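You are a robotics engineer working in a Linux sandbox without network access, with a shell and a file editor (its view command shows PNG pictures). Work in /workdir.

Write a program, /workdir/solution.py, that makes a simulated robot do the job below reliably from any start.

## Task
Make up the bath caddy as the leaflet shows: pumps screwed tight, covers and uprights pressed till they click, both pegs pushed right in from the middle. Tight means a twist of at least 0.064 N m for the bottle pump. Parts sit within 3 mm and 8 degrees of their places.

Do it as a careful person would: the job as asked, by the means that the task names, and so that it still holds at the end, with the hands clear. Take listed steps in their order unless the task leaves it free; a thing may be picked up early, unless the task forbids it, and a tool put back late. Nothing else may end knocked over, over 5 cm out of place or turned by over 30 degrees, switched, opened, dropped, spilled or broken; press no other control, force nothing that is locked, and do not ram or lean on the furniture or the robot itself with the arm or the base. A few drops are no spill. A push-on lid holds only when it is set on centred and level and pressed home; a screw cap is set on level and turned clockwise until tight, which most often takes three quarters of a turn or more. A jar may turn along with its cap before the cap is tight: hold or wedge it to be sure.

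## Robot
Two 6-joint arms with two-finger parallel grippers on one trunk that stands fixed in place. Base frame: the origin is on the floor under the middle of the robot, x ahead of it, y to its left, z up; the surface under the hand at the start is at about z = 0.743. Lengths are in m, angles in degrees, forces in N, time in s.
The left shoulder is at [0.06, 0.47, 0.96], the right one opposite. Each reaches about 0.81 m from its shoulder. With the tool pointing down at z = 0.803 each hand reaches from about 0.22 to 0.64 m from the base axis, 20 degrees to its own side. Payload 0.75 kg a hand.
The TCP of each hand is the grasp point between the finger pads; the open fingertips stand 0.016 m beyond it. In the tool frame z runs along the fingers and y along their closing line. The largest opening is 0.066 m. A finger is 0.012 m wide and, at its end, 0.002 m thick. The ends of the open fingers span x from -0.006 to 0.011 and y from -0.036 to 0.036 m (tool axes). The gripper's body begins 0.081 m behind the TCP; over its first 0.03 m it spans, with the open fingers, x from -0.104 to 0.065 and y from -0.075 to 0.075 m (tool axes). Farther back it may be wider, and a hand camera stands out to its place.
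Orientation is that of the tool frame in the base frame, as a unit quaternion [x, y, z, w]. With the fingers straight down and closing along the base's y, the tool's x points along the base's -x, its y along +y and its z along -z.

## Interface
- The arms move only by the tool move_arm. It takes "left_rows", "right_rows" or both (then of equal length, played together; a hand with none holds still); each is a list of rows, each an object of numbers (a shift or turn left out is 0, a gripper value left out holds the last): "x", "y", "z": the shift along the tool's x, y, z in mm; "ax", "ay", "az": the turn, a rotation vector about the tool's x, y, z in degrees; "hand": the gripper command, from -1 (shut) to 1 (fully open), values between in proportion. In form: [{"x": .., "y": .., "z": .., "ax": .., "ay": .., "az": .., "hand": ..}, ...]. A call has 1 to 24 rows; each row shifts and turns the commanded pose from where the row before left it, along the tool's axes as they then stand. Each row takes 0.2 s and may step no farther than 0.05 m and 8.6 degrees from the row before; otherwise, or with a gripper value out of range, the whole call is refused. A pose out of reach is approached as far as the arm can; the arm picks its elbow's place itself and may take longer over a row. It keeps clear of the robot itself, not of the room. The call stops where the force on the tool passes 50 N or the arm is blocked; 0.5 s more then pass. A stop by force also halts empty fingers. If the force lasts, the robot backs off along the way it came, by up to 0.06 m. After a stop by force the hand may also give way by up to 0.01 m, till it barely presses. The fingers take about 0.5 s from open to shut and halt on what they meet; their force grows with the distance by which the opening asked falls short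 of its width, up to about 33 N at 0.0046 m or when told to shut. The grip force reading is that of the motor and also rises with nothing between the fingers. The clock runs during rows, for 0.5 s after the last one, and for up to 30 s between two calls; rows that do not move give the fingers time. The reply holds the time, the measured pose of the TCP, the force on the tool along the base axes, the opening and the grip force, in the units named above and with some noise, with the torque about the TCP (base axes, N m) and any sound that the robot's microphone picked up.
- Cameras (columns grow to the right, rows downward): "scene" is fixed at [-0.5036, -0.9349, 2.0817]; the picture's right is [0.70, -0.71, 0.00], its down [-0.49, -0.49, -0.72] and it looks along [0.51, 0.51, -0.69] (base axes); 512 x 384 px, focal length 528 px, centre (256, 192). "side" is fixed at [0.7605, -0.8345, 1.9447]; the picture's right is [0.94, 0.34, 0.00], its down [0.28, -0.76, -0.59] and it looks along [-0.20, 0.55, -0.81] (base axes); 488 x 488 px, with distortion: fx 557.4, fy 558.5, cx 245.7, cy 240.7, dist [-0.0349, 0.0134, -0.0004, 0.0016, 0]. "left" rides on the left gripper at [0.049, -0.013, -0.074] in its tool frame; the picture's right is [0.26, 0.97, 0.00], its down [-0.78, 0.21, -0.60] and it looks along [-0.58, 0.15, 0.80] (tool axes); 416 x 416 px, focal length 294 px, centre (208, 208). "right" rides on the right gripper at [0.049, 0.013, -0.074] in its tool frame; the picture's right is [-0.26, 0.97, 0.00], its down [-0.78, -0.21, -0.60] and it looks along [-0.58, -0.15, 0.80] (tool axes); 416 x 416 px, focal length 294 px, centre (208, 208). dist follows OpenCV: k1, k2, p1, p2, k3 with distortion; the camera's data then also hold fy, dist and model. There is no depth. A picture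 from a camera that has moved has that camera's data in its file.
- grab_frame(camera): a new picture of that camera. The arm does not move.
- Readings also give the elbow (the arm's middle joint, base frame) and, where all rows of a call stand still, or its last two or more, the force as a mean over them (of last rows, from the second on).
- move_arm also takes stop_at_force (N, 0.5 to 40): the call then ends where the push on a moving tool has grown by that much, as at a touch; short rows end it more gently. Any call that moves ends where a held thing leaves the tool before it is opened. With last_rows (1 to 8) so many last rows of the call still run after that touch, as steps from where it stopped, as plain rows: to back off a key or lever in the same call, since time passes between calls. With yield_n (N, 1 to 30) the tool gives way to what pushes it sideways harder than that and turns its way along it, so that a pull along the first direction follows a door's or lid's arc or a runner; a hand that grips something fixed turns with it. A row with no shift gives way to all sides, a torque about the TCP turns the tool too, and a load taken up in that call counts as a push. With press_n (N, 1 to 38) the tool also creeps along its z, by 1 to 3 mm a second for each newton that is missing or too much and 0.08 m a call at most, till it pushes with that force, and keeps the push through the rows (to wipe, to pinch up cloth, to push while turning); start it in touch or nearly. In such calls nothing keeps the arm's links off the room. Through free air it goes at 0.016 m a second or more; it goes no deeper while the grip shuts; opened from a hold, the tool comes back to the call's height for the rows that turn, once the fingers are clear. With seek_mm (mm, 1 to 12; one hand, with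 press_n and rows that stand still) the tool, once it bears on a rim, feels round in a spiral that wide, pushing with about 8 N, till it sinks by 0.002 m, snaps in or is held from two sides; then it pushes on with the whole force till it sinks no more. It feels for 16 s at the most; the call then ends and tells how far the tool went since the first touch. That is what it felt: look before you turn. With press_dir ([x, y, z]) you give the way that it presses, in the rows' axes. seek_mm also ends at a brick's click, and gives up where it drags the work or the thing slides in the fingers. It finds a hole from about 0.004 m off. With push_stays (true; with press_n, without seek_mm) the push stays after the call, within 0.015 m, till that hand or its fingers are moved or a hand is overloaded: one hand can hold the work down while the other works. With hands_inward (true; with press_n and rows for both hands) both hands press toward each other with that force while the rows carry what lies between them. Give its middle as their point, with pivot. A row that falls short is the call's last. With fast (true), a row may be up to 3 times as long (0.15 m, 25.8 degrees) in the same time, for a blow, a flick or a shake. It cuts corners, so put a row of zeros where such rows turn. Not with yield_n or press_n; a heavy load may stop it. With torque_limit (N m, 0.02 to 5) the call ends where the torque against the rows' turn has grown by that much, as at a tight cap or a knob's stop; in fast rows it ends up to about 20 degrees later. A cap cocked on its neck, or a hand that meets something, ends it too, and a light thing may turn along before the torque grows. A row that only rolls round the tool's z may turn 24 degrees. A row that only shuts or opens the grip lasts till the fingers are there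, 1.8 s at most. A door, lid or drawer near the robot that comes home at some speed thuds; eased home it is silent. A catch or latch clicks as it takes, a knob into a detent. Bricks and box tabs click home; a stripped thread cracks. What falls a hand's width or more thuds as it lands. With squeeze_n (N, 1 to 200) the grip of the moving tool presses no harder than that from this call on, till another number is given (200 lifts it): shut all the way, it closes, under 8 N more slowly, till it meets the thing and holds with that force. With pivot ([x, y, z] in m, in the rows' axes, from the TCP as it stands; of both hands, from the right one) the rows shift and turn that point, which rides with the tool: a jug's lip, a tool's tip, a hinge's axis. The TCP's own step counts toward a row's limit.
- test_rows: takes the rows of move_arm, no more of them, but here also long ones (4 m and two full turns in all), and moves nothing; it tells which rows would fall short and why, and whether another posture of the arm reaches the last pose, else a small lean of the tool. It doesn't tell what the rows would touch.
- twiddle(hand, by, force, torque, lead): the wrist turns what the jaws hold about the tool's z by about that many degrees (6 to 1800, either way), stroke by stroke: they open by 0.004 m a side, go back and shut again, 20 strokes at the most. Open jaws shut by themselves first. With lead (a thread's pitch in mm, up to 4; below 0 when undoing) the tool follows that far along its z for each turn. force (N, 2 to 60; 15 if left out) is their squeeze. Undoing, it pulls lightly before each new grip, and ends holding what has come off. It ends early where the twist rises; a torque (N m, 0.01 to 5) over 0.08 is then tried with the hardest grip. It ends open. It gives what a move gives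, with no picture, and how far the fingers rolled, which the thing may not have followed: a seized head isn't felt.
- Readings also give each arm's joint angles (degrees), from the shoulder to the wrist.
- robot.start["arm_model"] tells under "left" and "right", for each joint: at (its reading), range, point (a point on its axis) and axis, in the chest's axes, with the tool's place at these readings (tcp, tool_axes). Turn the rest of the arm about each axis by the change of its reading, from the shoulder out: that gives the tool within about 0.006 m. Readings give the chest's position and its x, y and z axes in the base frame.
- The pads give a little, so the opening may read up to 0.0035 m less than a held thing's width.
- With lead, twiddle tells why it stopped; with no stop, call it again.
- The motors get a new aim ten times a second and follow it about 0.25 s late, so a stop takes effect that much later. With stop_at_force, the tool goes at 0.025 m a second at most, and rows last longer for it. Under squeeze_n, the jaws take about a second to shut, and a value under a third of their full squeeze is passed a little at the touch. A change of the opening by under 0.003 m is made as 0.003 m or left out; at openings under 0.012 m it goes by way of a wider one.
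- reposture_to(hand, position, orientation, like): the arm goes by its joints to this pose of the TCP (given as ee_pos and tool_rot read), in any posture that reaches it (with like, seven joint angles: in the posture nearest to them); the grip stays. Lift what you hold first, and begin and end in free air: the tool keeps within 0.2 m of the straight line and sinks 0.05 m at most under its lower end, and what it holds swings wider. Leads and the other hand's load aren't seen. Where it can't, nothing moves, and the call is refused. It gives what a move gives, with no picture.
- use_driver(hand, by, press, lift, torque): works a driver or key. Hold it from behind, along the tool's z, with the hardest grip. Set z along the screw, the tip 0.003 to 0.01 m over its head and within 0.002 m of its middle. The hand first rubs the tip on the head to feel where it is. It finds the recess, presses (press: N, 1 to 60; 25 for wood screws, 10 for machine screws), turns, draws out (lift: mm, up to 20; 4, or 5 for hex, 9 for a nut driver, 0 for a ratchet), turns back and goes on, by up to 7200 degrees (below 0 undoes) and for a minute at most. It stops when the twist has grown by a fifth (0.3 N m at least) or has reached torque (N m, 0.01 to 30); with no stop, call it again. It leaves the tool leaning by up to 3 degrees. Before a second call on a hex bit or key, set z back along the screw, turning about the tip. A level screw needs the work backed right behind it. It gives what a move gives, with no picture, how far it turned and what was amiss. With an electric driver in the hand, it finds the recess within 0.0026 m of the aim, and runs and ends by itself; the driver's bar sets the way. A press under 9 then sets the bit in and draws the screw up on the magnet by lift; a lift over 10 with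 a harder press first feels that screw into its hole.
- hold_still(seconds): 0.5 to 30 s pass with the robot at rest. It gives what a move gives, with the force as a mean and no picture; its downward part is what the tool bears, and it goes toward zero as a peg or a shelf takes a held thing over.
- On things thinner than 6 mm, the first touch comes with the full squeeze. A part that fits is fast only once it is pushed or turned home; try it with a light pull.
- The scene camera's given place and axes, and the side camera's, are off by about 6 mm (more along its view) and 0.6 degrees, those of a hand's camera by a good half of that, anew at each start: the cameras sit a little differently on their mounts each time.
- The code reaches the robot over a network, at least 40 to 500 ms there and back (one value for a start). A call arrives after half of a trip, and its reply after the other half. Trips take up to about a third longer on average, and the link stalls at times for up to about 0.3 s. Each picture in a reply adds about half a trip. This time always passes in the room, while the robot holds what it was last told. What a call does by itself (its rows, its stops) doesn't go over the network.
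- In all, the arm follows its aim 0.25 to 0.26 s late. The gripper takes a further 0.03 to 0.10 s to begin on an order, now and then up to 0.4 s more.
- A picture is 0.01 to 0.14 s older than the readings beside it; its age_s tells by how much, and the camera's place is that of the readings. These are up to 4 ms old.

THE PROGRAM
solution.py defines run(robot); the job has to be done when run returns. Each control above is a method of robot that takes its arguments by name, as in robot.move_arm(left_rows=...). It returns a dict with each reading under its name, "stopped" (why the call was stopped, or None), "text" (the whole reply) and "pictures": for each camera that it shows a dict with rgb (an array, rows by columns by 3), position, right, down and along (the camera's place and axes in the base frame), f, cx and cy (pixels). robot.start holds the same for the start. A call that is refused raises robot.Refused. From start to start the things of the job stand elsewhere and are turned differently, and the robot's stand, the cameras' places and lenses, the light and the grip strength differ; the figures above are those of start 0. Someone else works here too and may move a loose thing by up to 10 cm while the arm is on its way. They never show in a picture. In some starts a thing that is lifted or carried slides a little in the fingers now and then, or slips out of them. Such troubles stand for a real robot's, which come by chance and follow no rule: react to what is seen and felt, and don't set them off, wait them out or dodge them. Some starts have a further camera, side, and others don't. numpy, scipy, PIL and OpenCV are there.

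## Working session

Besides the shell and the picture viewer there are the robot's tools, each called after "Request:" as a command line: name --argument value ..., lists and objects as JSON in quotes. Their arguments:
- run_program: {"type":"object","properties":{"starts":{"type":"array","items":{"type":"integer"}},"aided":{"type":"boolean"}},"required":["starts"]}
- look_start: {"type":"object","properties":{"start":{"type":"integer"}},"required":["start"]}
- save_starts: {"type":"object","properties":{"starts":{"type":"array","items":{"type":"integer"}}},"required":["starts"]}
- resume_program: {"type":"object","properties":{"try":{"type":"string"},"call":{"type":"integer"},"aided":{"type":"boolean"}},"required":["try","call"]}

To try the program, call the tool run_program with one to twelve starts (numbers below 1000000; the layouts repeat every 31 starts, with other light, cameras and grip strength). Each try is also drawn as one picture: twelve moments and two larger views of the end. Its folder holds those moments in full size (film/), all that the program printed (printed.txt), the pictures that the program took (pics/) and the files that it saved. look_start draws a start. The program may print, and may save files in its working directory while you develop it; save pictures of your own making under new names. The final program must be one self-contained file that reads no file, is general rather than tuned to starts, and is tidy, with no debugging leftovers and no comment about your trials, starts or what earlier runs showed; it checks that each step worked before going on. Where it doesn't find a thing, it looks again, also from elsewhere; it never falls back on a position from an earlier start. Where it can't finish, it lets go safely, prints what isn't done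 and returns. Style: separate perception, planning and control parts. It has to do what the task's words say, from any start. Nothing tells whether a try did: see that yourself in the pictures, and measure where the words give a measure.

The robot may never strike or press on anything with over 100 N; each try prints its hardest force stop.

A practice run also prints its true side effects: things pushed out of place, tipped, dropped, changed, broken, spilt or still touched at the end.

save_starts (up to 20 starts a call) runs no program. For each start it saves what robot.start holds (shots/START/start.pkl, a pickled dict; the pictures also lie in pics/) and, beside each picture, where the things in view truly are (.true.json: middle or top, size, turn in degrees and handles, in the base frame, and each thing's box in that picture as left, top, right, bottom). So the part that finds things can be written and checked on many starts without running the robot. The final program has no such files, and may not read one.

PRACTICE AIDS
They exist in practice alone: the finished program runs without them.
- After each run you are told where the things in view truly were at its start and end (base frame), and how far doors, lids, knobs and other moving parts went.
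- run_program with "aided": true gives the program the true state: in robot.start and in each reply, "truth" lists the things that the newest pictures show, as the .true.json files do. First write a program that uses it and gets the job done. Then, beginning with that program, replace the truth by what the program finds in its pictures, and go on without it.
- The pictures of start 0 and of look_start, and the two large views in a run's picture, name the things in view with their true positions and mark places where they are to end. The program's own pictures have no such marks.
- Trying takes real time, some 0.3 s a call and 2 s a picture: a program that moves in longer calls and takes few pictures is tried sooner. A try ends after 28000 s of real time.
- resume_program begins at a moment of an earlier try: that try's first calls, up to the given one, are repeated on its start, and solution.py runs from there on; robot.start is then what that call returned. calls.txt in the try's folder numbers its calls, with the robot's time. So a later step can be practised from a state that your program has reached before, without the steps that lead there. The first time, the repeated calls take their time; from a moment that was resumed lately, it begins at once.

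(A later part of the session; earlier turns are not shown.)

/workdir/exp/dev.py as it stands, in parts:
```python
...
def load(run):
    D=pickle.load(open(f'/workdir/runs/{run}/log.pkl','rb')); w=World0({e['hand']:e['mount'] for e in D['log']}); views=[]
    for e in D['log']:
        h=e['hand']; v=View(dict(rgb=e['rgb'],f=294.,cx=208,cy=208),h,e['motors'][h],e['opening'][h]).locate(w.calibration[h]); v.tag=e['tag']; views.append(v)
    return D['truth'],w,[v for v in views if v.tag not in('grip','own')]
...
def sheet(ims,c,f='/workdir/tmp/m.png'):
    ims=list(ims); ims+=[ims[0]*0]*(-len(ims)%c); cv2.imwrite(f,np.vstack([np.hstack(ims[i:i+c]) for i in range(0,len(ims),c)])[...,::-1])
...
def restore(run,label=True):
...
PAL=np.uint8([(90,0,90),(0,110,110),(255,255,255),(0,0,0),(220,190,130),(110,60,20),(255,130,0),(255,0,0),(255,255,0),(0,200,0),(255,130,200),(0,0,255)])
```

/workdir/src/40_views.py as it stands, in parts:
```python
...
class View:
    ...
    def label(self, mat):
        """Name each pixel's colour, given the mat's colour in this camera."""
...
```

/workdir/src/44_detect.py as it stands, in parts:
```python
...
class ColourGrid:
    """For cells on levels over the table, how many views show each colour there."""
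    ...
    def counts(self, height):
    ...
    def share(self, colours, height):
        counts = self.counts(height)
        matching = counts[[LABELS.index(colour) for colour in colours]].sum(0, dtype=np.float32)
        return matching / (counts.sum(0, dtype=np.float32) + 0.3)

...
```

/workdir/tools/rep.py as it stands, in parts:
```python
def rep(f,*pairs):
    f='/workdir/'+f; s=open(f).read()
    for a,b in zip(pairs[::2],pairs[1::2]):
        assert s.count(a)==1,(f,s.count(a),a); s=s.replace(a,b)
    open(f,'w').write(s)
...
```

```bash
cd /workdir && cat src/40_views.py src/42_calibrate.py
```

```text
# ======================================================================================================
# Perception: pictures, and fitting models to their edges
# ======================================================================================================

# Tints against the mat: log red over green, log blue over green, and log brightness.
TINTS = {
    "mat": [(0, 0, 0), (0, 0, -0.5), (-0.05, 0.02, -1.0)],
    "white": [(0.17, -0.12, 0.7), (0.13, -0.08, 0.3)],
    "black": [(0.14, -0.08, -0.35), (0.14, -0.08, -0.9)],
    "wood": [(0.3, -0.4, 0.7), (0.36, -0.62, 0.4), (0.36, -0.55, 0.0)],
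    "brown": [(0.39, -0.25, -0.1), (0.35, -0.3, -0.7)],
    "orange": [(0.6, -0.85, 0.2), (0.58, -0.5, 0.2), (0.65, -1.15, 0.0)],
    "red": [(0.85, -0.25, -0.1), (0.95, -0.5, -0.3)],
    "yellow": [(0.35, -1.15, 0.1), (0.4, -1.8, -0.2)],
    "green": [(-0.25, -0.65, -0.3)],
    "pink": [(0.66, 0.06, 0.2)],
    "blue": [(-0.08, 0.42, -0.45), (-0.4, 0.42, -0.7), (-0.2, 0.2, -0.2)],
}
LABELS = ["unseen", *TINTS]
TINT_WEIGHT = np.float32([1.0, 0.8, 0.25])


def log_colour(rgb):
    return np.log(rgb.astype(np.float32) + 12) @ np.float32([[1, -1, 0], [0, -1, 1], [1 / 3] * 3]).T


def sample(image, pixels, method=cv2.INTER_LINEAR):
    """The image's values at an array of (column, row) places."""
    flat = pixels.reshape(len(pixels), -1, 2).astype(np.float32)
    return cv2.remap(image, flat, None, method).reshape(pixels.shape[:-1] + image.shape[2:])


class View:
    """One picture of a hand's camera, with the camera's place."""

    def __init__(self, picture, hand, motors, opening):
        self.image = cv2.GaussianBlur(np.asarray(picture["rgb"], np.uint8), (0, 0), 0.6)
        self.focal, self.centre = picture["f"], np.array([picture["cx"], picture["cy"]]) - 0.5
        self.hand, self.motors, self.opening = hand, motors, opening
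        self.labels = None

    def locate(self, calibration):
        """Place the camera by its arm's calibration, and note how far each pixel is from the fingers."""
        free = np.zeros(self.image.shape[:2], np.uint8)
        free[1:-1, 1:-1] = 1
        self.place(calibration.mount)
        for corners in finger_solids(self.opening):
            cv2.fillConvexPoly(free, cv2.convexHull(self.project(corners * MM).round().astype(np.int32)), 0)
        self.room = np.clip(cv2.distanceTransform(free, cv2.DIST_L2, 3) - 3, 0, 255).astype(np.uint8)
        return self.place(calibration.tool(self.motors) @ calibration.mount)

    def place(self, camera):
        self.camera, self.to_camera, self.eye = camera, inverse(camera), camera[:3, 3]
        return self

    def project(self, points):
        local = carry(self.to_camera, points)
        return local[..., :2] / np.maximum(local[..., 2:], 0.004) * self.focal + self.centre

    def room_at(self, points):
        return sample(self.room, self.project(points), cv2.INTER_NEAREST)

    def label(self, mat):
        """Name each pixel's colour, given the mat's colour in this camera."""
        tint = log_colour(self.image) - np.float32(mat)
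        on_mat = (np.abs(tint[..., :2]).max(-1) < 0.04) & (self.room > 0)
        if on_mat.mean() > 0.05:
            tint[..., 2] -= np.clip(np.percentile(tint[on_mat, 2], 60), -0.35, 0.35)
        centres = np.float32([tint for tints in TINTS.values() for tint in tints]) * TINT_WEIGHT
        owners = np.uint8([LABELS.index(name) for name, tints in TINTS.items() for _ in tints])
        nearness = (tint * TINT_WEIGHT).reshape(-1, 3) @ centres.T - 0.5 * np.sum(centres ** 2, 1)
        self.labels = owners[nearness.argmax(1)].reshape(self.room.shape) * (self.room > 0)
        return self


def mat_colour(views, table):
    """The colour of the bluish mat in one camera's pictures of the table."""
    ground = np.array([(x, y, table) for x in np.arange(0.35, 0.75, 0.02) for y in np.arange(-0.5, 0.5, 0.02)])
    colours = np.vstack([log_colour(sample(view.image, view.project(ground)))[view.room_at(ground) > 0]
                         for view in views])
    blueness = colours[:, 1] - colours[:, 0]
    return np.median(colours[np.abs(blueness - np.percentile(blueness, 70)) < 0.08], 0)


def unhidden(points, eye, things):
    """Which of the points can be seen from the eye past the things."""
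    seen = np.ones(len(points), bool)
    if not len(points):
        return seen
    points = points + unit(eye - points) * 3.5 * MM
    middle = points.mean(0)
    spread = np.linalg.norm(points - middle, axis=1).max()
    for thing in things:
        offset, sight = thing.middle - middle, unit(eye - middle)
        if np.linalg.norm(offset - sight * max(offset @ sight, 0)) < spread + thing.shape.radius:
            to_thing = inverse(thing.pose)
            seen[seen] = ~thing.shape.hides(carry(to_thing, points[seen]), carry(to_thing, eye))
    return seen


class Edges:
    """The edges that a view shows within some pixels of where a thing's model puts them."""

    def __init__(self, view, thing, others, reach):
        self.view, self.thing = view, thing
        index, outline = thing.shape.edges_facing(carry(inverse(thing.pose), view.eye))
        points = carry(thing.pose, thing.shape.points[index])
        seen = view.room_at(points) > min(reach, 3)
        seen[seen] = unhidden(points[seen], view.eye, [thing] + [other for other in others if other is not thing])
        self.index, self.outline = index[seen], outline[seen]
        self.count = len(self.index)
        if self.count:
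            self._search(points[seen], reach)

    def _search(self, points, reach):
        pixels = self.view.project(points)
        tangents = self.thing.shape.tangents[self.index] @ self.thing.pose[:3, :3].T
        along = unit(self.view.project(points + tangents * MM) - pixels)
        self.across = along[:, ::-1] * [1, -1]
        steps = np.arange(-reach - 1, reach + 1.01, 0.5)
        line = pixels[:, None] + self.across[:, None] * steps[:, None]
        before, on, after = (sample(self.view.image, line + along[:, None] * k).astype(np.float32) for k in (-1, 0, 1))
        profile = (before + on + after) / 3
        slope = np.linalg.norm(profile[:, 2:] - profile[:, :-2], axis=2)
        skew = np.linalg.norm(after - before, axis=2)[:, 2:-2] / 2
        left, centre, right = slope[:, :-2], slope[:, 1:-1], slope[:, 2:]
        peaks = centre * ((centre >= left) & (centre >= right) & (centre > 1.5 * skew))
        best = np.arange(self.count), (peaks / (1 + (steps[2:-2] / reach) ** 2)).argmax(1)
        fine = 0.25 * (left - right)[best] / np.minimum((left - 2 * centre + right)[best], -1e-6)
        self.pixels = pixels + self.across * (steps[2:-2][best[1]] + np.clip(fine, -0.3, 0.3))[:, None]
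        self.weight = np.clip((peaks[best] - 3) / 7, 0, 1)

    def linearised(self):
        """The model's points, the gradients of their pixel positions across the edges, and the misses."""
        view = self.view
        points = carry(self.thing.pose, self.thing.shape.points[self.index])
        local = carry(view.to_camera, points)
        pixels = local[:, :2] / local[:, 2:] * view.focal
        pulls = np.c_[self.across * view.focal, -np.sum(self.across * pixels, 1)] / local[:, 2:]
        return points, pulls @ view.camera[:3, :3].T, np.sum((self.pixels - view.centre - pixels) * self.across, 1)

    def hits(self):
        """For each point, how surely the picture has an edge within a pixel or half a millimetre of it."""
        _, pulls, miss = self.linearised()
        return self.weight * (np.abs(miss) < np.maximum(1.0, 0.6 * MM * np.linalg.norm(pulls, axis=1)))


def find_edges(views, things, others, reach):
    found = (Edges(view, thing, others, reach) for view in views for thing in things)
    return [edges for edges in found if edges.count > 3]


def edge_support(found):
    """The share of the modelled edges that the pictures bear out; outlines count most."""
    if not found:
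        return 0.0
    importance = np.concatenate([np.where(edges.outline, 1.0, 0.4) for edges in found])
    return float(np.concatenate([edges.hits() for edges in found]) @ importance / (importance.sum() + 5))


def robust_step(system, miss, weight, tolerance, spread, so_far):
    """One Gauss-Newton step that discounts outliers; spread is the prior's, so_far the way already gone."""
    step = np.zeros(system.shape[1])
    for slack in (3, 1.5, 1, 1):
        trust = weight / (1 + ((miss - system @ step) / (tolerance * slack)) ** 2)
        normal = system.T @ (system * trust[:, None]) + np.diag(spread ** -2.0)
        step = np.linalg.solve(normal, system.T @ (trust * miss) - so_far / spread ** 2)
    return step


def leeway(across=10.0, up=0.001, tilt=0.001, spin=15.0):
    """Prior spread of a pose: millimetres across and up, degrees of tilt and of spin."""
    return np.r_[np.array([across, across, up]) * MM, np.radians([tilt, tilt, spin])]


def fit_things(things, views, others, spread, reaches=(5, 3, 2), pivot=None):
    """Move the things, as one body, onto the edges in the views; returns the edges' support."""
    pivot = things[0].middle if pivot is None else pivot
    so_far, found = np.zeros(6), []
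    for reach in reaches:
        found = find_edges(views, things, [*things, *others], reach)
        if not found:
            break
        points, pulls, miss = map(np.concatenate, zip(*(edges.linearised() for edges in found)))
        weight = np.concatenate([edges.weight for edges in found])
        step = robust_step(np.c_[pulls, np.cross(points - pivot, pulls)], miss, weight, reach / 4, spread, so_far)
        so_far += step
        for thing in things:
            thing.pose = about(pivot, screw(step)) @ thing.pose
    return edge_support(found)


def best_views(thing, views, count):
    """The views that show most of a thing, from close by and from different sides."""
    points = carry(thing.pose, thing.shape.points[::max(1, len(thing.shape.points) // 30)])
    sights = np.array([view.eye for view in views]) - thing.middle
    merit = np.array([np.mean(view.room_at(points) > 1) for view in views]) / np.linalg.norm(sights, axis=1)
    chosen = []
    while len(chosen) < count and merit.max() > 0:
        chosen.append(merit.argmax())
        merit *= np.clip(angle_between(sights, sights[chosen[-1]]) / 25, 0.3, 1)
        merit[chosen[-1]] = 0
    return [views[i] for i in chosen]
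# ======================================================================================================
# Perception: calibrating the arms on the kit itself
# ======================================================================================================

def flatten(view, image, corner, size, cell, height, method=cv2.INTER_LINEAR):
    """An image as it lies on a level plane: rows run along y and columns along x from the corner."""
    lens = np.array([[view.focal, 0, view.centre[0]], [0, view.focal, view.centre[1]], [0, 0, 1]])
    plane = np.array([[cell, 0, corner[0]], [0, cell, corner[1]], [0, 0, height], [0, 0, 1]])
    mapping = lens @ view.to_camera[:3] @ plane
    flat = cv2.warpPerspective(image, mapping, size, flags=method | cv2.WARP_INVERSE_MAP)
    flat[np.add.outer(np.arange(size[1]) * mapping[2, 1], np.arange(size[0]) * mapping[2, 0]) < -mapping[2, 2]] = 0
    return flat


@functools.cache
def base_patterns():
    """The base from above, light with dark pockets on a dark ground, in 4 mm cells at every turn."""
    drawing = np.zeros((340, 340), np.float32)
    patches = [(0, 0, 286, 170, -1), (0, 0, 256, 140, 1), (0, 0, 50, 9, -1)]
    for s in (-1, 1):
        patches += [(108 * s, 0, 13, 27, -1), (0, 38 * s, 52, 30, -1), (62 * s, 38, 44, 44, -1),
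                    (62 * s, -38, 44, 44, -1)]
    for *outline, shade in patches:
        cv2.fillPoly(drawing, [np.int32(rim(*outline, 0)[:, :2] + 170)], shade)
    patterns = {}
    for yaw in range(0, 180, 6):
        turned = cv2.warpAffine(drawing, cv2.getRotationMatrix2D((170, 170), -yaw, 1), drawing.shape)
        patterns[yaw] = cv2.resize(turned, (85, 85), interpolation=cv2.INTER_AREA) * 16 / np.abs(drawing).sum()
    return patterns


def sight_base(view, table):
    """The base as a single, uncalibrated view has it, with the support of its edges."""
    red = view.image[..., 0].astype(np.float32)
    dark, light = np.percentile(red[view.room > 10], [15, 95])
    shades = np.clip((red - 0.4 * dark - 0.6 * light) / 35, -1, 1).astype(np.float32) * (view.room > 10)
    best, pose = 0.25, None
    for height in table + np.array([0.005, 0.03, 0.055]):
        flat = flatten(view, shades, (0.1, -0.42), (190, 210), 4 * MM, height)
        for yaw, pattern in base_patterns().items():
            _, score, _, (i, j) = cv2.minMaxLoc(cv2.matchTemplate(flat, pattern, cv2.TM_CCORR))
            if score > best:
                best = score
                pose = shift(0.1 + (i + 42) * 4 * MM, -0.42 + (j + 42) * 4 * MM, height - 28 * MM) @ turn("z", yaw)
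    if pose is None:
        return 0.0, None
    base = Thing(KINDS["base"], pose, KINDS["base"].rests[0])
    return fit_things([base], [view], [], leeway(20, 20, 8, 15), (10, 8, 6, 4, 3, 2)), base


def adjust(world, found, tolerance):
    """One step of fitting both arms' errors, the table's height, the kit's size and the things' places."""
    things = list({id(edges.thing): edges.thing for edges in found}.values())
    calibrations = [world.calibration[hand] for hand in HANDS]
    width = len(calibrations[0].errors)
    rows, misses, weights = [], [], []
    for edges in found:
        keep = slice(None, None, max(1, edges.count // 60))
        points, pulls, miss = (values[keep] for values in edges.linearised())
        row = np.zeros((len(miss), 2 * width + 2 + 3 * len(things)))
        arm, place = HANDS.index(edges.view.hand), 2 * width + 2 + 3 * things.index(edges.thing)
        lever = points - edges.thing.pose[:3, 3]
        row[:, arm * width:(arm + 1) * width] = calibrations[arm].sensitivity(edges.view.motors, points, pulls)
        row[:, 2 * width:2 * width + 2] = np.c_[pulls[:, 2], np.sum(lever * pulls, 1)]
        row[:, place:place + 3] = np.c_[pulls[:, :2], np.cross(lever, pulls)[:, 2]]
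        rows.append(row)
        misses.append(miss)
        weights.append(edges.weight[keep])
    free = np.zeros(2 + 3 * len(things))
    step = robust_step(np.vstack(rows), np.concatenate(misses), np.concatenate(weights), tolerance,
                       np.concatenate([c.spread for c in calibrations] + [free + 0.1]),
                       np.concatenate([c.errors for c in calibrations] + [free]))
    left, right, (rise, growth), moves = np.split(step, [width, 2 * width, 2 * width + 2])
    calibrations[0].correct(left)
    calibrations[1].correct(right)
    for thing, (x, y, spin) in zip(things, moves.reshape(-1, 3)):
        thing.pose = shift(x, y) @ about(thing.pose[:3, 3], turn("z", np.degrees(spin))) @ thing.pose
    world.rescale(rise, 1 + growth)
    for view in {id(edges.view): edges.view for edges in found}.values():
        calibration = world.calibration[view.hand]
        view.place(calibration.tool(view.motors) @ calibration.mount)


def calibrate_on_base(world, views):
    """Bring both arms' views of the base into agreement; False if too few of them show it."""
    sightings = [(view, base) for view in views for support, base in [sight_base(view, world.table)] if support > 0.6]
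    if min(sum(view.hand == hand for view, _ in sightings) for hand in HANDS) < 5:
        return False
    first = sightings[0][1]
    world.base = Thing(first.kind, shift(*first.pose[:2, 3], world.table) @ turn("z", heading(first.pose[:, 0])),
                       first.rest)
    world.things = [world.base]
    found = []
    for view, base in sightings:
        if base.pose[:, 0] @ world.base.pose[:, 0] < 0:
            base.pose = base.pose @ turn("z", 180)
        found.append(Edges(view, base, [], 2))
        found[-1].thing = world.base
    for tolerance in (50, 10, 3, 1, 0.6):
        adjust(world, found, tolerance)
    return True


def refine_calibration(world, views):
    """Fit the arms' errors to everything known that lies flat on the table."""
    things = [thing for thing in world.things if thing.rest.firm and thing.kind.name != "leaflet"]
    for reach in (3, 2):
        for view in views:
            view.locate(world.calibration[view.hand])
        adjust(world, find_edges(views, things, world.things, reach), reach / 4)
    for view in views:
        view.locate(world.calibration[view.hand])
```

```bash
cd /workdir && cat src/44_detect.py; cat exp/dev.py exp/det.py exp/arm0.py exp/e4.py tools/mk.sh tools/rep.py
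```

```text
# ======================================================================================================
# Perception: finding things
# ======================================================================================================

WORK_AREA = np.array([[0.18, -0.72], [0.92, 0.72]])
CELL = 2.5 * MM
LEVELS = np.array([5, 12, 21, 33, 46, 58, 74, 92])


class ColourGrid:
    """For cells on levels over the table, how many views show each colour there."""

    def __init__(self, views, table, known, area=WORK_AREA):
        self.views, self.table, self.corner = views, table, area[0]
        self.screens = [carry(thing.pose, corners) for thing in known for corners in thing.shape.solids]
        self.size = tuple(int(n) for n in (area[1] - area[0]) / CELL)
        self._counts = {}

    def counts(self, height):
        if height not in self._counts:
            counts = np.zeros((len(LABELS), self.size[0] * self.size[1]), np.uint8)
            for view in self.views:
                flat = flatten(view, view.labels, self.corner, self.size, CELL, self.table + height, cv2.INTER_NEAREST)
                self._blank_hidden(flat, view.eye, self.table + height)
                cells = np.flatnonzero(flat)
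                counts[flat.flat[cells], cells] += 1
            self._counts[height] = counts.reshape(len(LABELS), *self.size[::-1])
        return self._counts[height]

    def _blank_hidden(self, flat, eye, z):
        for corners in self.screens:
            if corners[:, 2].max() > z:
                stretch = (eye[2] - z) / np.maximum(eye[2] - np.maximum(corners[:, 2:], z), 0.04)
                shadow = (eye[:2] + (corners[:, :2] - eye[:2]) * stretch - self.corner) / CELL
                cv2.fillConvexPoly(flat, cv2.convexHull(shadow.round().astype(np.int32)), 0)

    def share(self, colours, height):
        counts = self.counts(height)
        matching = counts[[LABELS.index(colour) for colour in colours]].sum(0, dtype=np.float32)
        return matching / (counts.sum(0, dtype=np.float32) + 0.3)

    def filled(self, colours, height):
        """How likely each cell lies inside something of these colours: no view sees the mat through it."""
        return self.share(colours, height) * np.clip(1 - 2.5 * self.share(["mat"], height), 0, 1)


def resting_pose(kind, rest, scale):
    """The pose of a thing that rests with its middle over the origin."""
    corners = carry(rest.attitude, kind.shape.corners)
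    return shift(*-corners.mean(0)[:2], rest.lift * MM * scale - corners[:, 2].min()) @ rest.attitude


@functools.cache
def stencil(kind, rest, scale):
    """Points inside and just around a resting thing on a few levels, with weights that sum to zero."""
    to_thing = inverse(resting_pose(kind, rest, scale))
    rng = np.random.default_rng(0)
    corners = carry(inverse(to_thing), kind.shape.corners)
    spots = rng.uniform(corners.min(0)[:2] - 0.012, corners.max(0)[:2] + 0.012, (4000, 2))
    heights = [h * MM * scale for h in LEVELS if h > rest.hidden and h * MM * scale < corners[:, 2].max()]
    gaps = np.array([kind.shape.distance(carry(to_thing, np.c_[spots, np.full(len(spots), h)])) for h in heights])
    beside = np.minimum.accumulate(gaps[::-1])[::-1]
    used = np.unique(np.linspace(0, len(heights) - 1, 3).round().astype(int))
    rows = []
    for sign, zone in ((1, gaps[used] < 0), (-1, (beside[used] > 0.002) & (beside[used] < 0.01))):
        level, spot = rng.permutation(np.argwhere(zone))[:90].T
        rows.append(np.c_[spots[spot], level, np.full(len(spot), sign / len(spot))])
    return [heights[i] for i in used], np.vstack(rows)


def propose(grid, kind, rest, scale, floor, taken, count):
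    """The likeliest places of a thing that rests in a given way, by its colours in the grid."""
    heights, points = stencil(kind, rest, scale)
    filled = np.array([grid.filled(kind.colours, floor + height) for height in heights])
    for layer, height in zip(filled, heights):
        j, i = np.nonzero(layer > 0.1)
        cells = np.c_[np.c_[i, j] * CELL + grid.corner, np.full(len(i), grid.table + floor + height)]
        layer[j, i] *= distance_to(taken, cells, 0.002) > 0.001
    stride = 2 if kind.shape.radius > 0.08 else 1
    seeds = np.argwhere(cv2.blur(filled.max(0), (5, 5))[::stride, ::stride] > 0.25) * stride
    if not len(seeds):
        return []
    pad = int(np.linalg.norm(points[:, :2], axis=1).max() / CELL) + 2
    filled = np.pad(filled, ((0, 0), (pad, pad), (pad, pad)))
    strides = np.array(filled.strides) // filled.itemsize
    yaws = np.linspace(0, rest.period, max(1, round(rest.period * pad / 200)), endpoint=False)
    scores = np.zeros((len(yaws), len(seeds)), np.float32)
    for row, yaw in zip(scores, yaws):
        spots = (points[:, :2] @ turn("z", yaw)[:2, :2].T / CELL).round()
        offsets = np.c_[points[:, 2], spots[:, ::-1] + pad].astype(int) @ strides
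        row[:] = filled.ravel()[(seeds @ strides[1:])[:, None] + offsets] @ points[:, 3].astype(np.float32)
    proposals = []
    while len(proposals) < count and scores.max() > 0.12:
        y, s = np.unravel_index(scores.argmax(), scores.shape)
        place = shift(*seeds[s, ::-1] * CELL + grid.corner, grid.table + floor) @ turn("z", yaws[y])
        proposals.append((scores[y, s], Thing(kind, place @ resting_pose(kind, rest, scale), rest)))
        alike = np.abs(wrap(yaws - yaws[y], rest.period or 360)) < 20
        scores[np.ix_(alike, np.linalg.norm(seeds - seeds[s], axis=1) * CELL < max(0.012, 0.15 * pad * CELL))] = 0
    return proposals


def distance_to(things, points, limit):
    """Each point's distance from the nearest of the things, or the limit if that is less."""
    flat = points.reshape(-1, 3)
    gaps = np.full(len(flat), float(limit))
    for thing in things:
        corners = carry(thing.pose, thing.shape.corners)
        near = np.arange(len(flat))
        for axis in (2, 1, 0):
            values = flat[near, axis]
            near = near[(values > corners[:, axis].min() - limit) & (values < corners[:, axis].max() + limit)]
        if len(near):
            gaps[near] = np.minimum(gaps[near], thing.shape.distance(carry(inverse(thing.pose), flat[near])))
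    return gaps.reshape(points.shape[:-1])


def colour_support(thing, views, others):
    """The shares of a thing's pictured body that show its own colours, and that show the mat."""
    core = carry(thing.pose, thing.shape.core)
    labels = np.concatenate([sample(view.labels, view.project(core), cv2.INTER_NEAREST)
                             * unhidden(core, view.eye, others) for view in views])
    shares = np.bincount(labels, minlength=len(LABELS)) / max(np.count_nonzero(labels), 1)
    return sum(shares[LABELS.index(colour)] for colour in thing.kind.colours), shares[LABELS.index("mat")]


def confirm(thing, views, others):
    """Fit a thing to the views, and score from 0 to 1 how well they bear it out."""
    views = best_views(thing, views, 7)
    if not views:
        return 0.0
    spread = leeway() if thing.rest.firm else leeway(10, 1, 4)
    before, edges = 0.25, fit_things([thing], views, others, spread, (7, 4, 2))
    while edges > before + 0.03:
        before, edges = edges, fit_things([thing], views, others, spread, (4, 3, 2))
    own, mat = colour_support(thing, views, others)
    return edges * min(1.0, 0.3 + own / 0.6) * max(0.0, 1 - mat)


def overlaps(thing, others):
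    return np.mean(distance_to(others, carry(thing.pose, thing.shape.core), 0.0) < -MM) > 0.3


def detect(world, grid, kind, count, others, floors=(0.0,)):
    """Up to count things of a kind in the grid's views, the surest first, apart from the others."""
    proposals = [proposal for floor in floors for rest in kind.rests
                 for proposal in propose(grid, kind, rest, world.scale, floor, others, 3 + 3 * count)]
    proposals.sort(key=lambda proposal: -proposal[0])
    scored = [(confirm(thing, grid.views, others), thing) for _, thing in proposals[:4 + 6 * count]]
    found = []
    for score, thing in sorted(scored, key=lambda pair: -pair[0]):
        rivals = found + [other for other in others if "rack" not in other.kind.name and other is not world.base]
        if score > 0.35 and len(found) < count and not overlaps(thing, rivals):
            found.append(thing)
            thing.score = score #DEV
    world.runner_up = max([s for s, t in scored if not overlaps(t, found)], default=0) #DEV
    return found
import sys,pickle,glob,time,os
for f in sorted(glob.glob('/workdir/src/[0-4]*.py')): exec(compile(open(f).read(),f,'exec'))
np.set_printoptions(precision=2,suppress=True,linewidth=220)
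class World0:
    def __init__(s,mounts):
        s.calibration={h:Calibration(h,mounts[h]) for h in HANDS}; s.table=.743; s.scale=1.; s.things=[]
    def rescale(s,rise,f):
        s.table+=rise; s.scale*=f
        for k in KINDS.values():
            if k.name!='leaflet': k.shape.resize(f)
        for t in s.things: t.pose=shift(z=rise)@t.pose
def load(run):
    D=pickle.load(open(f'/workdir/runs/{run}/log.pkl','rb')); w=World0({e['hand']:e['mount'] for e in D['log']}); views=[]
    for e in D['log']:
        h=e['hand']; v=View(dict(rgb=e['rgb'],f=294.,cx=208,cy=208),h,e['motors'][h],e['opening'][h]).locate(w.calibration[h]); v.tag=e['tag']; views.append(v)
    return D['truth'],w,[v for v in views if v.tag not in('grip','own')]
def ortho(views,z,x0=.2,x1=.92,y0=-.7,y1=.7,res=.0015):
    nx,ny=int((x1-x0)/res),int((y1-y0)/res); S=[];W=[]
    for v in views:
        m=flatten(v,v.room,(x0,y0),(nx,ny),res,z,cv2.INTER_NEAREST)>0
        S.append(np.where(m[...,None],flatten(v,v.image,(x0,y0),(nx,ny),res,z),255)); W.append(m)
    S=np.sort(np.array(S),0); c=np.sum(W,0); out=np.take_along_axis(S,np.broadcast_to((c//2)[None,...,None],(1,ny,nx,3)),0)[0]
    return out.transpose(1,0,2)[::-1,::-1].copy(),lambda X:np.c_[ny-1-(X[:,1]-y0)/res,nx-1-(X[:,0]-x0)/res]
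def draw(im,pr,things):
    for t in things:
        for c in t.shape.solids: cv2.polylines(im,[cv2.convexHull((pr(carry(t.pose,c))*16).astype('i4'))],True,(255,0,255),1,cv2.LINE_AA,4)
        if t.kind.name in('upright','cover'): cv2.circle(im,tuple(pr(carry(t.pose,[[0,0,t.shape.corners[:,2].max()]]))[0].astype(int).tolist()),3,(0,255,0),-1)
def sheet(ims,c,f='/workdir/tmp/m.png'):
    ims=list(ims); ims+=[ims[0]*0]*(-len(ims)%c); cv2.imwrite(f,np.vstack([np.hstack(ims[i:i+c]) for i in range(0,len(ims),c)])[...,::-1])
def virt(v,p,half,size,up=UP):
    e=v.eye; z=unit(p-e); x=unit(np.cross(z,up)); Rv=np.array([x,np.cross(z,x),z]); f=size/2/half*np.linalg.norm(p-e)
    Kv=np.array([[f,0,size/2],[0,f,size/2],[0,0,1]]); K=np.array([[294,0,207.5],[0,294,207.5],[0,0,1]])
    im=cv2.warpPerspective(v.image,K@v.to_camera[:3,:3]@Rv.T@np.linalg.inv(Kv),(size,size),flags=cv2.INTER_CUBIC|cv2.WARP_INVERSE_MAP)
    def pr(X): Y=(X-e)@Rv.T@Kv.T; return Y[...,:2]/Y[...,2:]
    return im,pr
def compare(w,truth):
    pairs=[(t,min((a for a in w.things if all(p in t['name'] for p in a.kind.name.split()) and ('cover' in t['name'])==(a.kind.name=='cover')),key=lambda a:np.linalg.norm(a.middle-t['centre']),default=None)) for t in truth]
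    ok=[(np.array(t['centre']),a.middle) for t,a in pairs if a and np.linalg.norm(a.middle-t['centre'])<.02]; A,B=map(np.array,zip(*ok))
    R=Rotation.align_vectors(A-A.mean(0),B-B.mean(0))[0]; s=''; E=[]
    for t,a in pairs:
        e=np.linalg.norm(R.apply(a.middle-B.mean(0))+A.mean(0)-t['centre'])*1000 if a else 999; E.append(e)
        dt=abs(angle_between(a.pose[:3,2],UP)-t['tilt']) if a else 0
        if e>2.5 or dt>4: s+=f" !{t['name']} {e:.0f}mm {dt:.0f}deg"
    return f'off {(B-A).mean(0)*1000} med {np.median(E):.1f}'+s
def restore(run,label=True):
    truth,w,views=load(run); W=pickle.load(open(f'/workdir/runs/{run}/world.pkl','rb'))
    w.scale=KINDS['base'].shape.corners[:,2].max()/.028; w.rescale(W['table']-w.table,W['scale']/w.scale)
    for h in HANDS: w.calibration[h].correct(W['errors'][h])
    w.things=[Thing(KINDS[n],p,KINDS[n].rests[r]) for n,p,r in W['things']]; w.base=w.things[0]
    for v in views: v.locate(w.calibration[v.hand])
    for h in HANDS:
        m=mat_colour([v for v in views if v.hand==h],w.table)
        for v in views:
            if v.hand==h and label: v.label(m)
    return truth,w,views
PAL=np.uint8([(90,0,90),(0,110,110),(255,255,255),(0,0,0),(220,190,130),(110,60,20),(255,130,0),(255,0,0),(255,255,0),(0,200,0),(255,130,200),(0,0,255)])
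exec(open('/workdir/exp/dev.py').read())
run=sys.argv[1]; t0=time.time(); truth,w,views=load(run)
assert calibrate_on_base(w,[v for v in views if v.tag=='base']); refine_calibration(w,views); t1=time.time()
for h in HANDS:
    m=mat_colour([v for v in views if v.hand==h],w.table)
    for v in views:
        if v.hand==h: v.label(m)
grid=ColourGrid(views,w.table,w.things); s=''
for n,k in list(KINDS.items())[1:]:
    f=detect(w,grid,k,COUNT.get(n,1),w.things); w.things+=f; s+=f" {n[:3]}:{','.join('%d'%(t.score*100) for t in f)}({w.runner_up*100:.0f})"+('MISSING' if len(f)<COUNT.get(n,1) else '')
    if n=='handle': refine_calibration(w,views)
    if n in('handle','upright'): grid=ColourGrid(views,w.table,w.things)
t2=time.time(); refine_calibration(w,views)
for t in w.things: confirm(t,views,[o for o in w.things if o is not t])
print(run,'k %.3f t %.0f %.0f %.0f'%(w.scale,t1-t0,t2-t1,time.time()-t2),compare(w,truth),'\n   ',s)
im,pr=ortho(views,w.table+.016); draw(im,pr,w.things); cv2.putText(im,run,(5,15),0,.5,(255,0,0)); cv2.imwrite(f'/workdir/tmp/o_{run.split("start")[1]}.png',im[...,::-1])
pickle.dump(dict(errors={h:w.calibration[h].errors for h in HANDS},mounts={h:w.calibration[h].given_mount for h in HANDS},table=w.table,scale=w.scale,things=[(t.kind.name,t.pose,t.kind.rests.index(t.rest)) for t in w.things]),open(f'/workdir/runs/{run}/world.pkl','wb'))
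import pickle
BODY=np.array([[x,y,z] for x in(-.104,.065) for y in(-.075,.075) for z in(-.081,-.14)]+[[0,y,.016] for y in(-.04,.04)]+[[0,0,-.2]])
LOG=[]
def rows_for(hand,qs):
    Ts=forward(hand,np.array(qs)); S=np.array([unscrew(D) for D in inverse(Ts[:-1])@Ts[1:]])
    return np.c_[S[:,:3]*1000,np.degrees(S[:,3:])]
class Arm0:
    def __init__(s,robot,hand):
        s.robot=robot; s.hand=hand
        s.mount=inverse(read_tool(hand,robot.start))@read_camera(robot.start['pictures'][hand])
    def goto(s,T):
        s.r=s.robot.reposture_to(hand=s.hand,position=T[:3,3].tolist(),orientation=Rotation.from_matrix(T[:3,:3]).as_quat().tolist()); s.aim=posture(s.hand,T)
    def movej(s,q,hand=None):
        n=3
        while True:
            u=np.linspace(0,1,n+1); u=1-(1-u)**1.5
            qs=s.aim+(q-s.aim)*u[:,None]; R=rows_for(s.hand,qs)
            if np.linalg.norm(R[:,:3],axis=1).max()<45 and np.linalg.norm(R[:,3:],axis=1).max()<8.4 and np.abs(np.diff(qs,axis=0)).max()<12: break
            n+=1
        rows=[dict(zip(['x','y','z','ax','ay','az'],map(float,r))) for r in R]+[{'x':0.0}]*2
        if hand is not None: rows[0]['hand']=hand
        for i in range(0,len(rows),24):
            s.r=s.robot.move_arm(**{s.hand+'_rows':rows[i:i+24]})
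            if s.r['stopped'] or 'reach' in s.r['text']: print('STOP',s.r['text'])
        s.aim=q
    def move(s,T,**kw):
        q=posture(s.hand,T); s.movej(q-droop(s.hand,q),**kw)
    def pic(s,tag='',r=None):
        r=r or s.r
        p=s.robot.grab_frame(camera=s.hand)['pictures'][s.hand]
        LOG.append(dict(tag=tag,hand=s.hand,rgb=p['rgb'],C=read_camera(p),mount=s.mount,motors={h:read_joints(h,r) for h in HANDS},opening={h:r[h+'_opening'] for h in HANDS},aim=s.aim))
def look_pose(mount,target,dist,az,el,roll):
    return shift(*target)@turn('z',az)@turn('y',el)@shift(-dist)@turn('y',90)@turn('z',roll)@inverse(mount)
def safe(hand,T,zmin):
    P=carry(T,BODY); q=posture(hand,T)
    return (joint_margin(q)>6)&(P[...,2].min(-1)>zmin)&~((np.abs(P[...,1])<.42)&(P[...,0]>.57+(P[...,2]-.74)*.4)).any(-1)&(q[...,1]>-30)
def tour(q0,Q):
    Q=list(Q); out=[]
    o=list(np.argsort([q[5] for q in Q])); W=np.array([2,2,1.5,1,1,1]); A=np.array(Q)
    cost=lambda o:np.linalg.norm(np.diff(np.vstack([q0,A[o]]),axis=0)*W,axis=1).sum()
    for it in range(4):
        for i,j in itertools.combinations(range(len(o)+1),2):
            p=o[:i]+o[i:j][::-1]+o[j:]
            if cost(p)<cost(o): o=p
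    return A[o]
PARK={h:shift(.3,.45*SIDE[h],1.07)@TOOL_DOWN for h in HANDS}
def base_views(A,B,n,seed=0):
    rng=np.random.default_rng(seed); N=4000; h=A.hand
    T=look_pose(A.mount,B[:3,3]+[0,0,.028],rng.uniform(.26,.4,N),rng.uniform(-180,180,N),rng.uniform(45,90,N),rng.uniform(-180,180,N))
    T=T@A.mount@turn('x',-12)@inverse(A.mount)
    Q=posture(h,T[safe(h,T,.955)])[:300]; X=carry(B,[[x,y,.028] for x in(-.1,.1) for y in(-.06,.06)]); Hs=[]
    for q in Q:
        P,Ax,tool=joint_axes(h,q); C=tool@A.mount; Xc=carry(inverse(C),X); J=[]
        for x,xc in zip(X,Xc):
            for g in (np.array([1,0,-xc[0]/xc[2]])/xc[2],np.array([0,1,-xc[1]/xc[2]])/xc[2]):
                gw=C[:3,:3]@g; J.append(np.r_[np.cross(Ax,x-P)@gw*.06,g*.005,np.cross(xc,g)*.006,gw*[.002,.002,.005],np.cross(x-B[:3,3],gw)[2]*.003]*294/.2)
        J=np.array(J); Hs.append(J.T@J)
    Hs=np.array(Hs); H=np.eye(16); sel=[]
    for k in range(n):
        sc=np.linalg.slogdet(H+Hs)[1]; sc[sel]=-9; i=sc.argmax(); sel.append(i); H=H+Hs[i]
    return tour(A.aim,Q[sel])
SURVEY=[(0.58,0.64,1.02,25,-30,-160),(0.63,0.47,1.06,25,-10,-150),(0.62,0.28,1.03,25,-15,-160),(0.56,0.17,1.04,20,-25,-110),(0.45,0.06,1.03,15,-30,-100),(0.44,0.0,1.07,30,-5,-130),(0.31,0.09,1.06,40,0,-140),(0.36,0.14,1.08,30,-10,-140),(0.37,0.41,1.08,-15,-5,0),(0.33,0.47,1.02,10,25,100),(0.45,0.4,1.08,0,30,90),(0.59,0.37,1.04,10,20,130),(0.56,0.15,1.03,20,25,160)]
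def run(robot):
    A={h:Arm0(robot,h) for h in HANDS}
    for h in HANDS: A[h].goto(PARK[h])
    b=[t for t in robot.start['truth'] if t['name']=='caddy base'][0]
    B=shift(*b['centre'][:2],b['foot_top_z'][0])@turn('z',b['yaw'])
    for h in HANDS:
        s=SIDE[h]; a=A[h]
        for x,y,z,t,l,r in SURVEY:
            p=np.array([x,y*s,z])
            a.move(shift(*p)@turn('z',heading(p-shoulder(h)))@turn('y',-t)@turn('x',l*s)@TOOL_DOWN@turn('z',r*s)); a.pic('survey')
        for q in base_views(a,B,10):
            a.movej(q-droop(h,q)); a.pic('base')
        a.move(PARK[h])
    pickle.dump(dict(truth=robot.start['truth'],log=LOG),open('log.pkl','wb'))
#!/bin/bash
# usage: mk.sh files... -> solution.py
cd /workdir; python3 - "$@" <<'PY'
import sys
open('solution.py','w').write('\n\n'.join(open(f).read().strip('\n')+'\n' for f in sys.argv[1:]))
PY
python3 -m py_compile solution.py
def rep(f,*pairs):
    f='/workdir/'+f; s=open(f).read()
    for a,b in zip(pairs[::2],pairs[1::2]):
        assert s.count(a)==1,(f,s.count(a),a); s=s.replace(a,b)
    open(f,'w').write(s)
def between(f,a,b,new):
    f='/workdir/'+f; s=open(f).read(); i=s.index(a); j=s.index(b,i+1) if b else len(s); open(f,'w').write(s[:i]+new+s[j:])
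```

View /workdir/start0/pics/000_side.png

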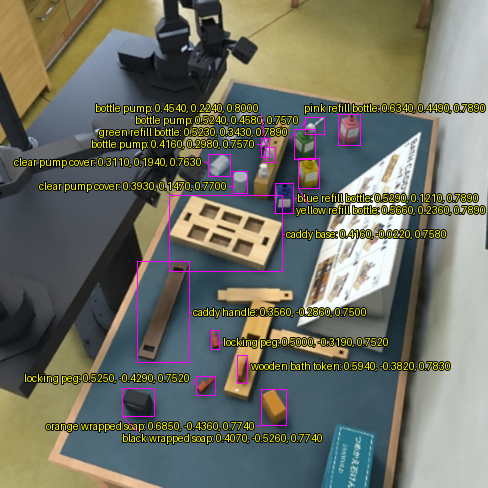

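```bash
cd /workdir && cat exp/ctl.py tools/truth.py; python3 - <<'E'
import pickle,numpy as np
np.set_printoptions(precision=3,suppress=True)
W=pickle.load(open('runs/011_start0/world.pkl','rb'))
print(W['table'],W['scale'])
for n,p,r in W['things']: print(n,p[:3,3],r,p[:3,0],p[:3,2])
E
python3 - <<'E'
import json,glob,collections
c=collections.Counter()
for f in glob.glob('/workdir/shots/*/pics/*scene.true.json'):
    d=json.load(open(f)); d=d if isinstance(d,list) else d.get('things',d)
    for t in d: c[(t['name'],round(t.get('tilt',0)/10)*10)]+=1
print(sorted(c.items()))
print(d[0])
E
ls runs/011_start0; tail -5 runs/011_start0/calls.txt
```

```text
import sys,glob; sys.path.insert(0,'/workdir/exp')
from kin import *
np.set_printoptions(linewidth=220,precision=2,suppress=True)
def grav(h,q):
    T,P,A=fk(h,q,True)
    pts=[(P[1]+P[2])/2,P[2]+(P[3]-P[2])*.35,P[2]+(P[3]-P[2])*.85,P[3]+T[:3,2]*.05,P[3]+T[:3,2]*.11-T[:3,0]*.02]; m=[.8,.32,.41,.12,.45]; last=[1,2,3,4,5]
    t=np.zeros(6)
    for p,mm,l in zip(pts,m,last):
        for j in range(l+1): t[j]+=A[j]@np.cross(p-P[j],[0,0,-9.81*mm])
    return t
if __name__=='__main__':
 MM={'left':[],'right':[]}
 for f in sorted(glob.glob('runs/00[56]_start*/log.pkl')):
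  if '24' in f: continue
  log=pickle.load(open(f,'rb'))
  for h in SIDE:
    prev=None;X=[];Y=[]
    for e in log:
        if e['tag']=='start' or e['hand']!=h: continue
        if e['tag']=='pic':
            p=e['r']['pictures'][h]; C=pose(np.array([p['right'],p['down'],p['along']]).T,p['position'])
            if '005' in f: MM[h].append(np.linalg.inv(read_pose(h,last))@C)
            continue
        last=e['r']
        qc=ik(h,e['cmd']); q=joints(h,e['r'])
        if prev is not None and e['tag'] in('j','small'): X.append((qc-prev,grav(h,q))); Y.append(q-qc)
        prev=qc
    X=np.array(X);Y=np.array(Y); s=f[5:16]+' '+h[0]
    for j in range(6):
        m=np.abs(X[:,0,j])>1.3; d=np.sign(X[m,0,j]); g=X[m,1,j]
        A=np.c_[d*0+1,d,g,d*np.abs(g)][:,:(2,4,4,3,3,2)[j]]; c=np.linalg.lstsq(A,Y[m,j],rcond=None)[0]
        s+=f' |{c} {np.std(Y[m,j]-A@c):.2f}'
    print(s)
 np.set_printoptions(precision=5)
 for h in SIDE: print(np.median(MM[h],0),np.std(MM[h],0).max())
 print(e['r'].keys(),[x['r'].keys() for x in log if x['tag']=='pic'][0])
import json,glob
def truth(s):
    th={}
    for f in sorted(glob.glob(f'/workdir/shots/{s%31}/pics/*.true.json')):
        for t in json.load(open(f))['things']: th[(t['name'],tuple(t['centre']))]=t
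    return list(th.values())
0.7437012486820509 1.0307707576231522
base [ 0.421 -0.02   0.744] 0 [ 1.    -0.016 -0.   ] [ 0. -0.  1.]
pump rack [0.456 0.26  0.744] 0 [-0.071  0.997  0.   ] [ 0. -0.  1.]
token rack [0.207 0.251 0.744] 0 [-0.07   0.998  0.   ] [-0. -0.  1.]
handle [ 0.363 -0.285  0.744] 0 [-0.115  0.993 -0.   ] [0. 0. 1.]
yellow bottle [0.57  0.239 0.744] 0 [ 0.784  0.621 -0.   ] [0. 0. 1.]
green bottle [0.526 0.346 0.744] 0 [0.6 0.8 0. ] [-0. -0.  1.]
pink bottle [0.637 0.452 0.744] 0 [ 0.795  0.606 -0.   ] [0. 0. 1.]
blue bottle [0.534 0.124 0.744] 0 [ 0.928  0.373 -0.   ] [0. 0. 1.]
black soap [ 0.415 -0.524  0.744] 0 [ 0.996  0.091 -0.   ] [0. 0. 1.]
orange soap [ 0.693 -0.432  0.744] 0 [-0.768  0.641 -0.   ] [-0. -0.  1.]
upright [ 0.473 -0.207  0.752] 0 [-0. -0. -1.] [ 0.939  0.343 -0.   ]
upright [ 0.63  -0.262  0.752] 0 [-0.  0. -1.] [ 0.997  0.072 -0.   ]
token [ 0.174 -0.657  0.748] 0 [0.228 0.973 0.022] [-0.113  0.004  0.994]
peg [ 0.533 -0.428  0.744] 0 [0.416 0.909 0.   ] [-0.  0.  1.]
peg [ 0.508 -0.318  0.744] 0 [-0.555  0.832 -0.   ] [-0. -0.  1.]
cover [0.293 0.41  0.764] 1 [-0. -0. -1.] [ 0.642  0.766 -0.   ]
cover [0.308 0.17  0.764] 1 [-0.  0. -1.] [ 0.278  0.961 -0.   ]
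cover [0.324 0.314 0.764] 1 [-0.  0. -1.] [-0.96   0.282  0.   ]
cover [0.398 0.148 0.744] 0 [0.899 0.437 0.   ] [-0. -0.  1.]
pump [0.545 0.507 0.758] 2 [ 0.063 -0.005 -0.998] [-0.37  -0.929 -0.019]
pump [0.463 0.159 0.75 ] 0 [ 1.    -0.028  0.001] [-0.001  0.     1.   ]
pump [0.458 0.227 0.75 ] 0 [ 0.996  0.086 -0.001] [ 0.001 -0.004  1.   ]
pump [0.43  0.252 0.758] 2 [-0.048 -0.027 -0.998] [-0.23   0.973 -0.015]
[(('black wrapped soap', 0), 35), (('blue refill bottle', 0), 35), (('bottle pump', 0), 33), (('bottle pump', 10), 2), (('bottle pump', 90), 50), (('bottle pump', 100), 18), (('caddy base', 0), 35), (('caddy handle', 0), 35), (('clear pump cover', 0), 17), (('clear pump cover', 90), 55), (('green refill bottle', 0), 35), (('locking peg', 0), 70), (('orange wrapped soap', 0), 35), (('pink refill bottle', 0), 35), (('wooden bath token', 0), 35), (('yellow refill bottle', 0), 35)]
{'name': 'caddy base', 'centre': [0.479, -0.004, 0.763], 'size': [0.265, 0.145, 0.029], 'yaw': -96.0, 'tilt': 0, 'foot_top_z': [0.748, 0.777], 'box': [210, 127, 297, 202]}
cal.pkl
calls.txt
film
film.png
log.pkl
pics
printed.txt
solution.py
world.pkl
97 174.6 s move_arm
98 174.8 s grab_frame
99 178.3 s move_arm
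100 178.4 s grab_frame
101 182.2 s move_arm
```

```bash
cd /workdir
cat > exp/mat.py <<'E'
exec(open('/workdir/exp/dev.py').read())
ims=[]
for n in (0,1,5,8):
    truth,w,views=restore(f'011_start{n}')
    g=ColourGrid(views,w.table,[])
    c=g.counts(0.0); lab=c.argmax(0); im=PAL[lab].copy()
    m=cv2.morphologyEx((g.share(['mat'],0.0)>0.6).astype('u1'),cv2.MORPH_OPEN,np.ones((7,7)))
    L,k=ndimage.label(m); big=np.bincount(L.ravel())[1:].argmax()+1
    hull=cv2.convexHull(np.argwhere(L==big)[:,::-1].astype('i4')); r=cv2.minAreaRect(hull); print(n,np.array(r[1])*CELL,r[2])
    cv2.polylines(im,[hull],True,(255,0,255),1)
    ims.append(im.transpose(1,0,2)[::-1,::-1])
sheet(ims,2)
E
export OMP_NUM_THREADS=1; python3 exp/mat.py
```

```text
0 [0.65 1.25] 3.887909412384033
1 [1.26 0.65] 87.6319808959961
5 [1.26 0.65] 82.75887298583984
8 [0.65 1.26] 2.071812152862549
```

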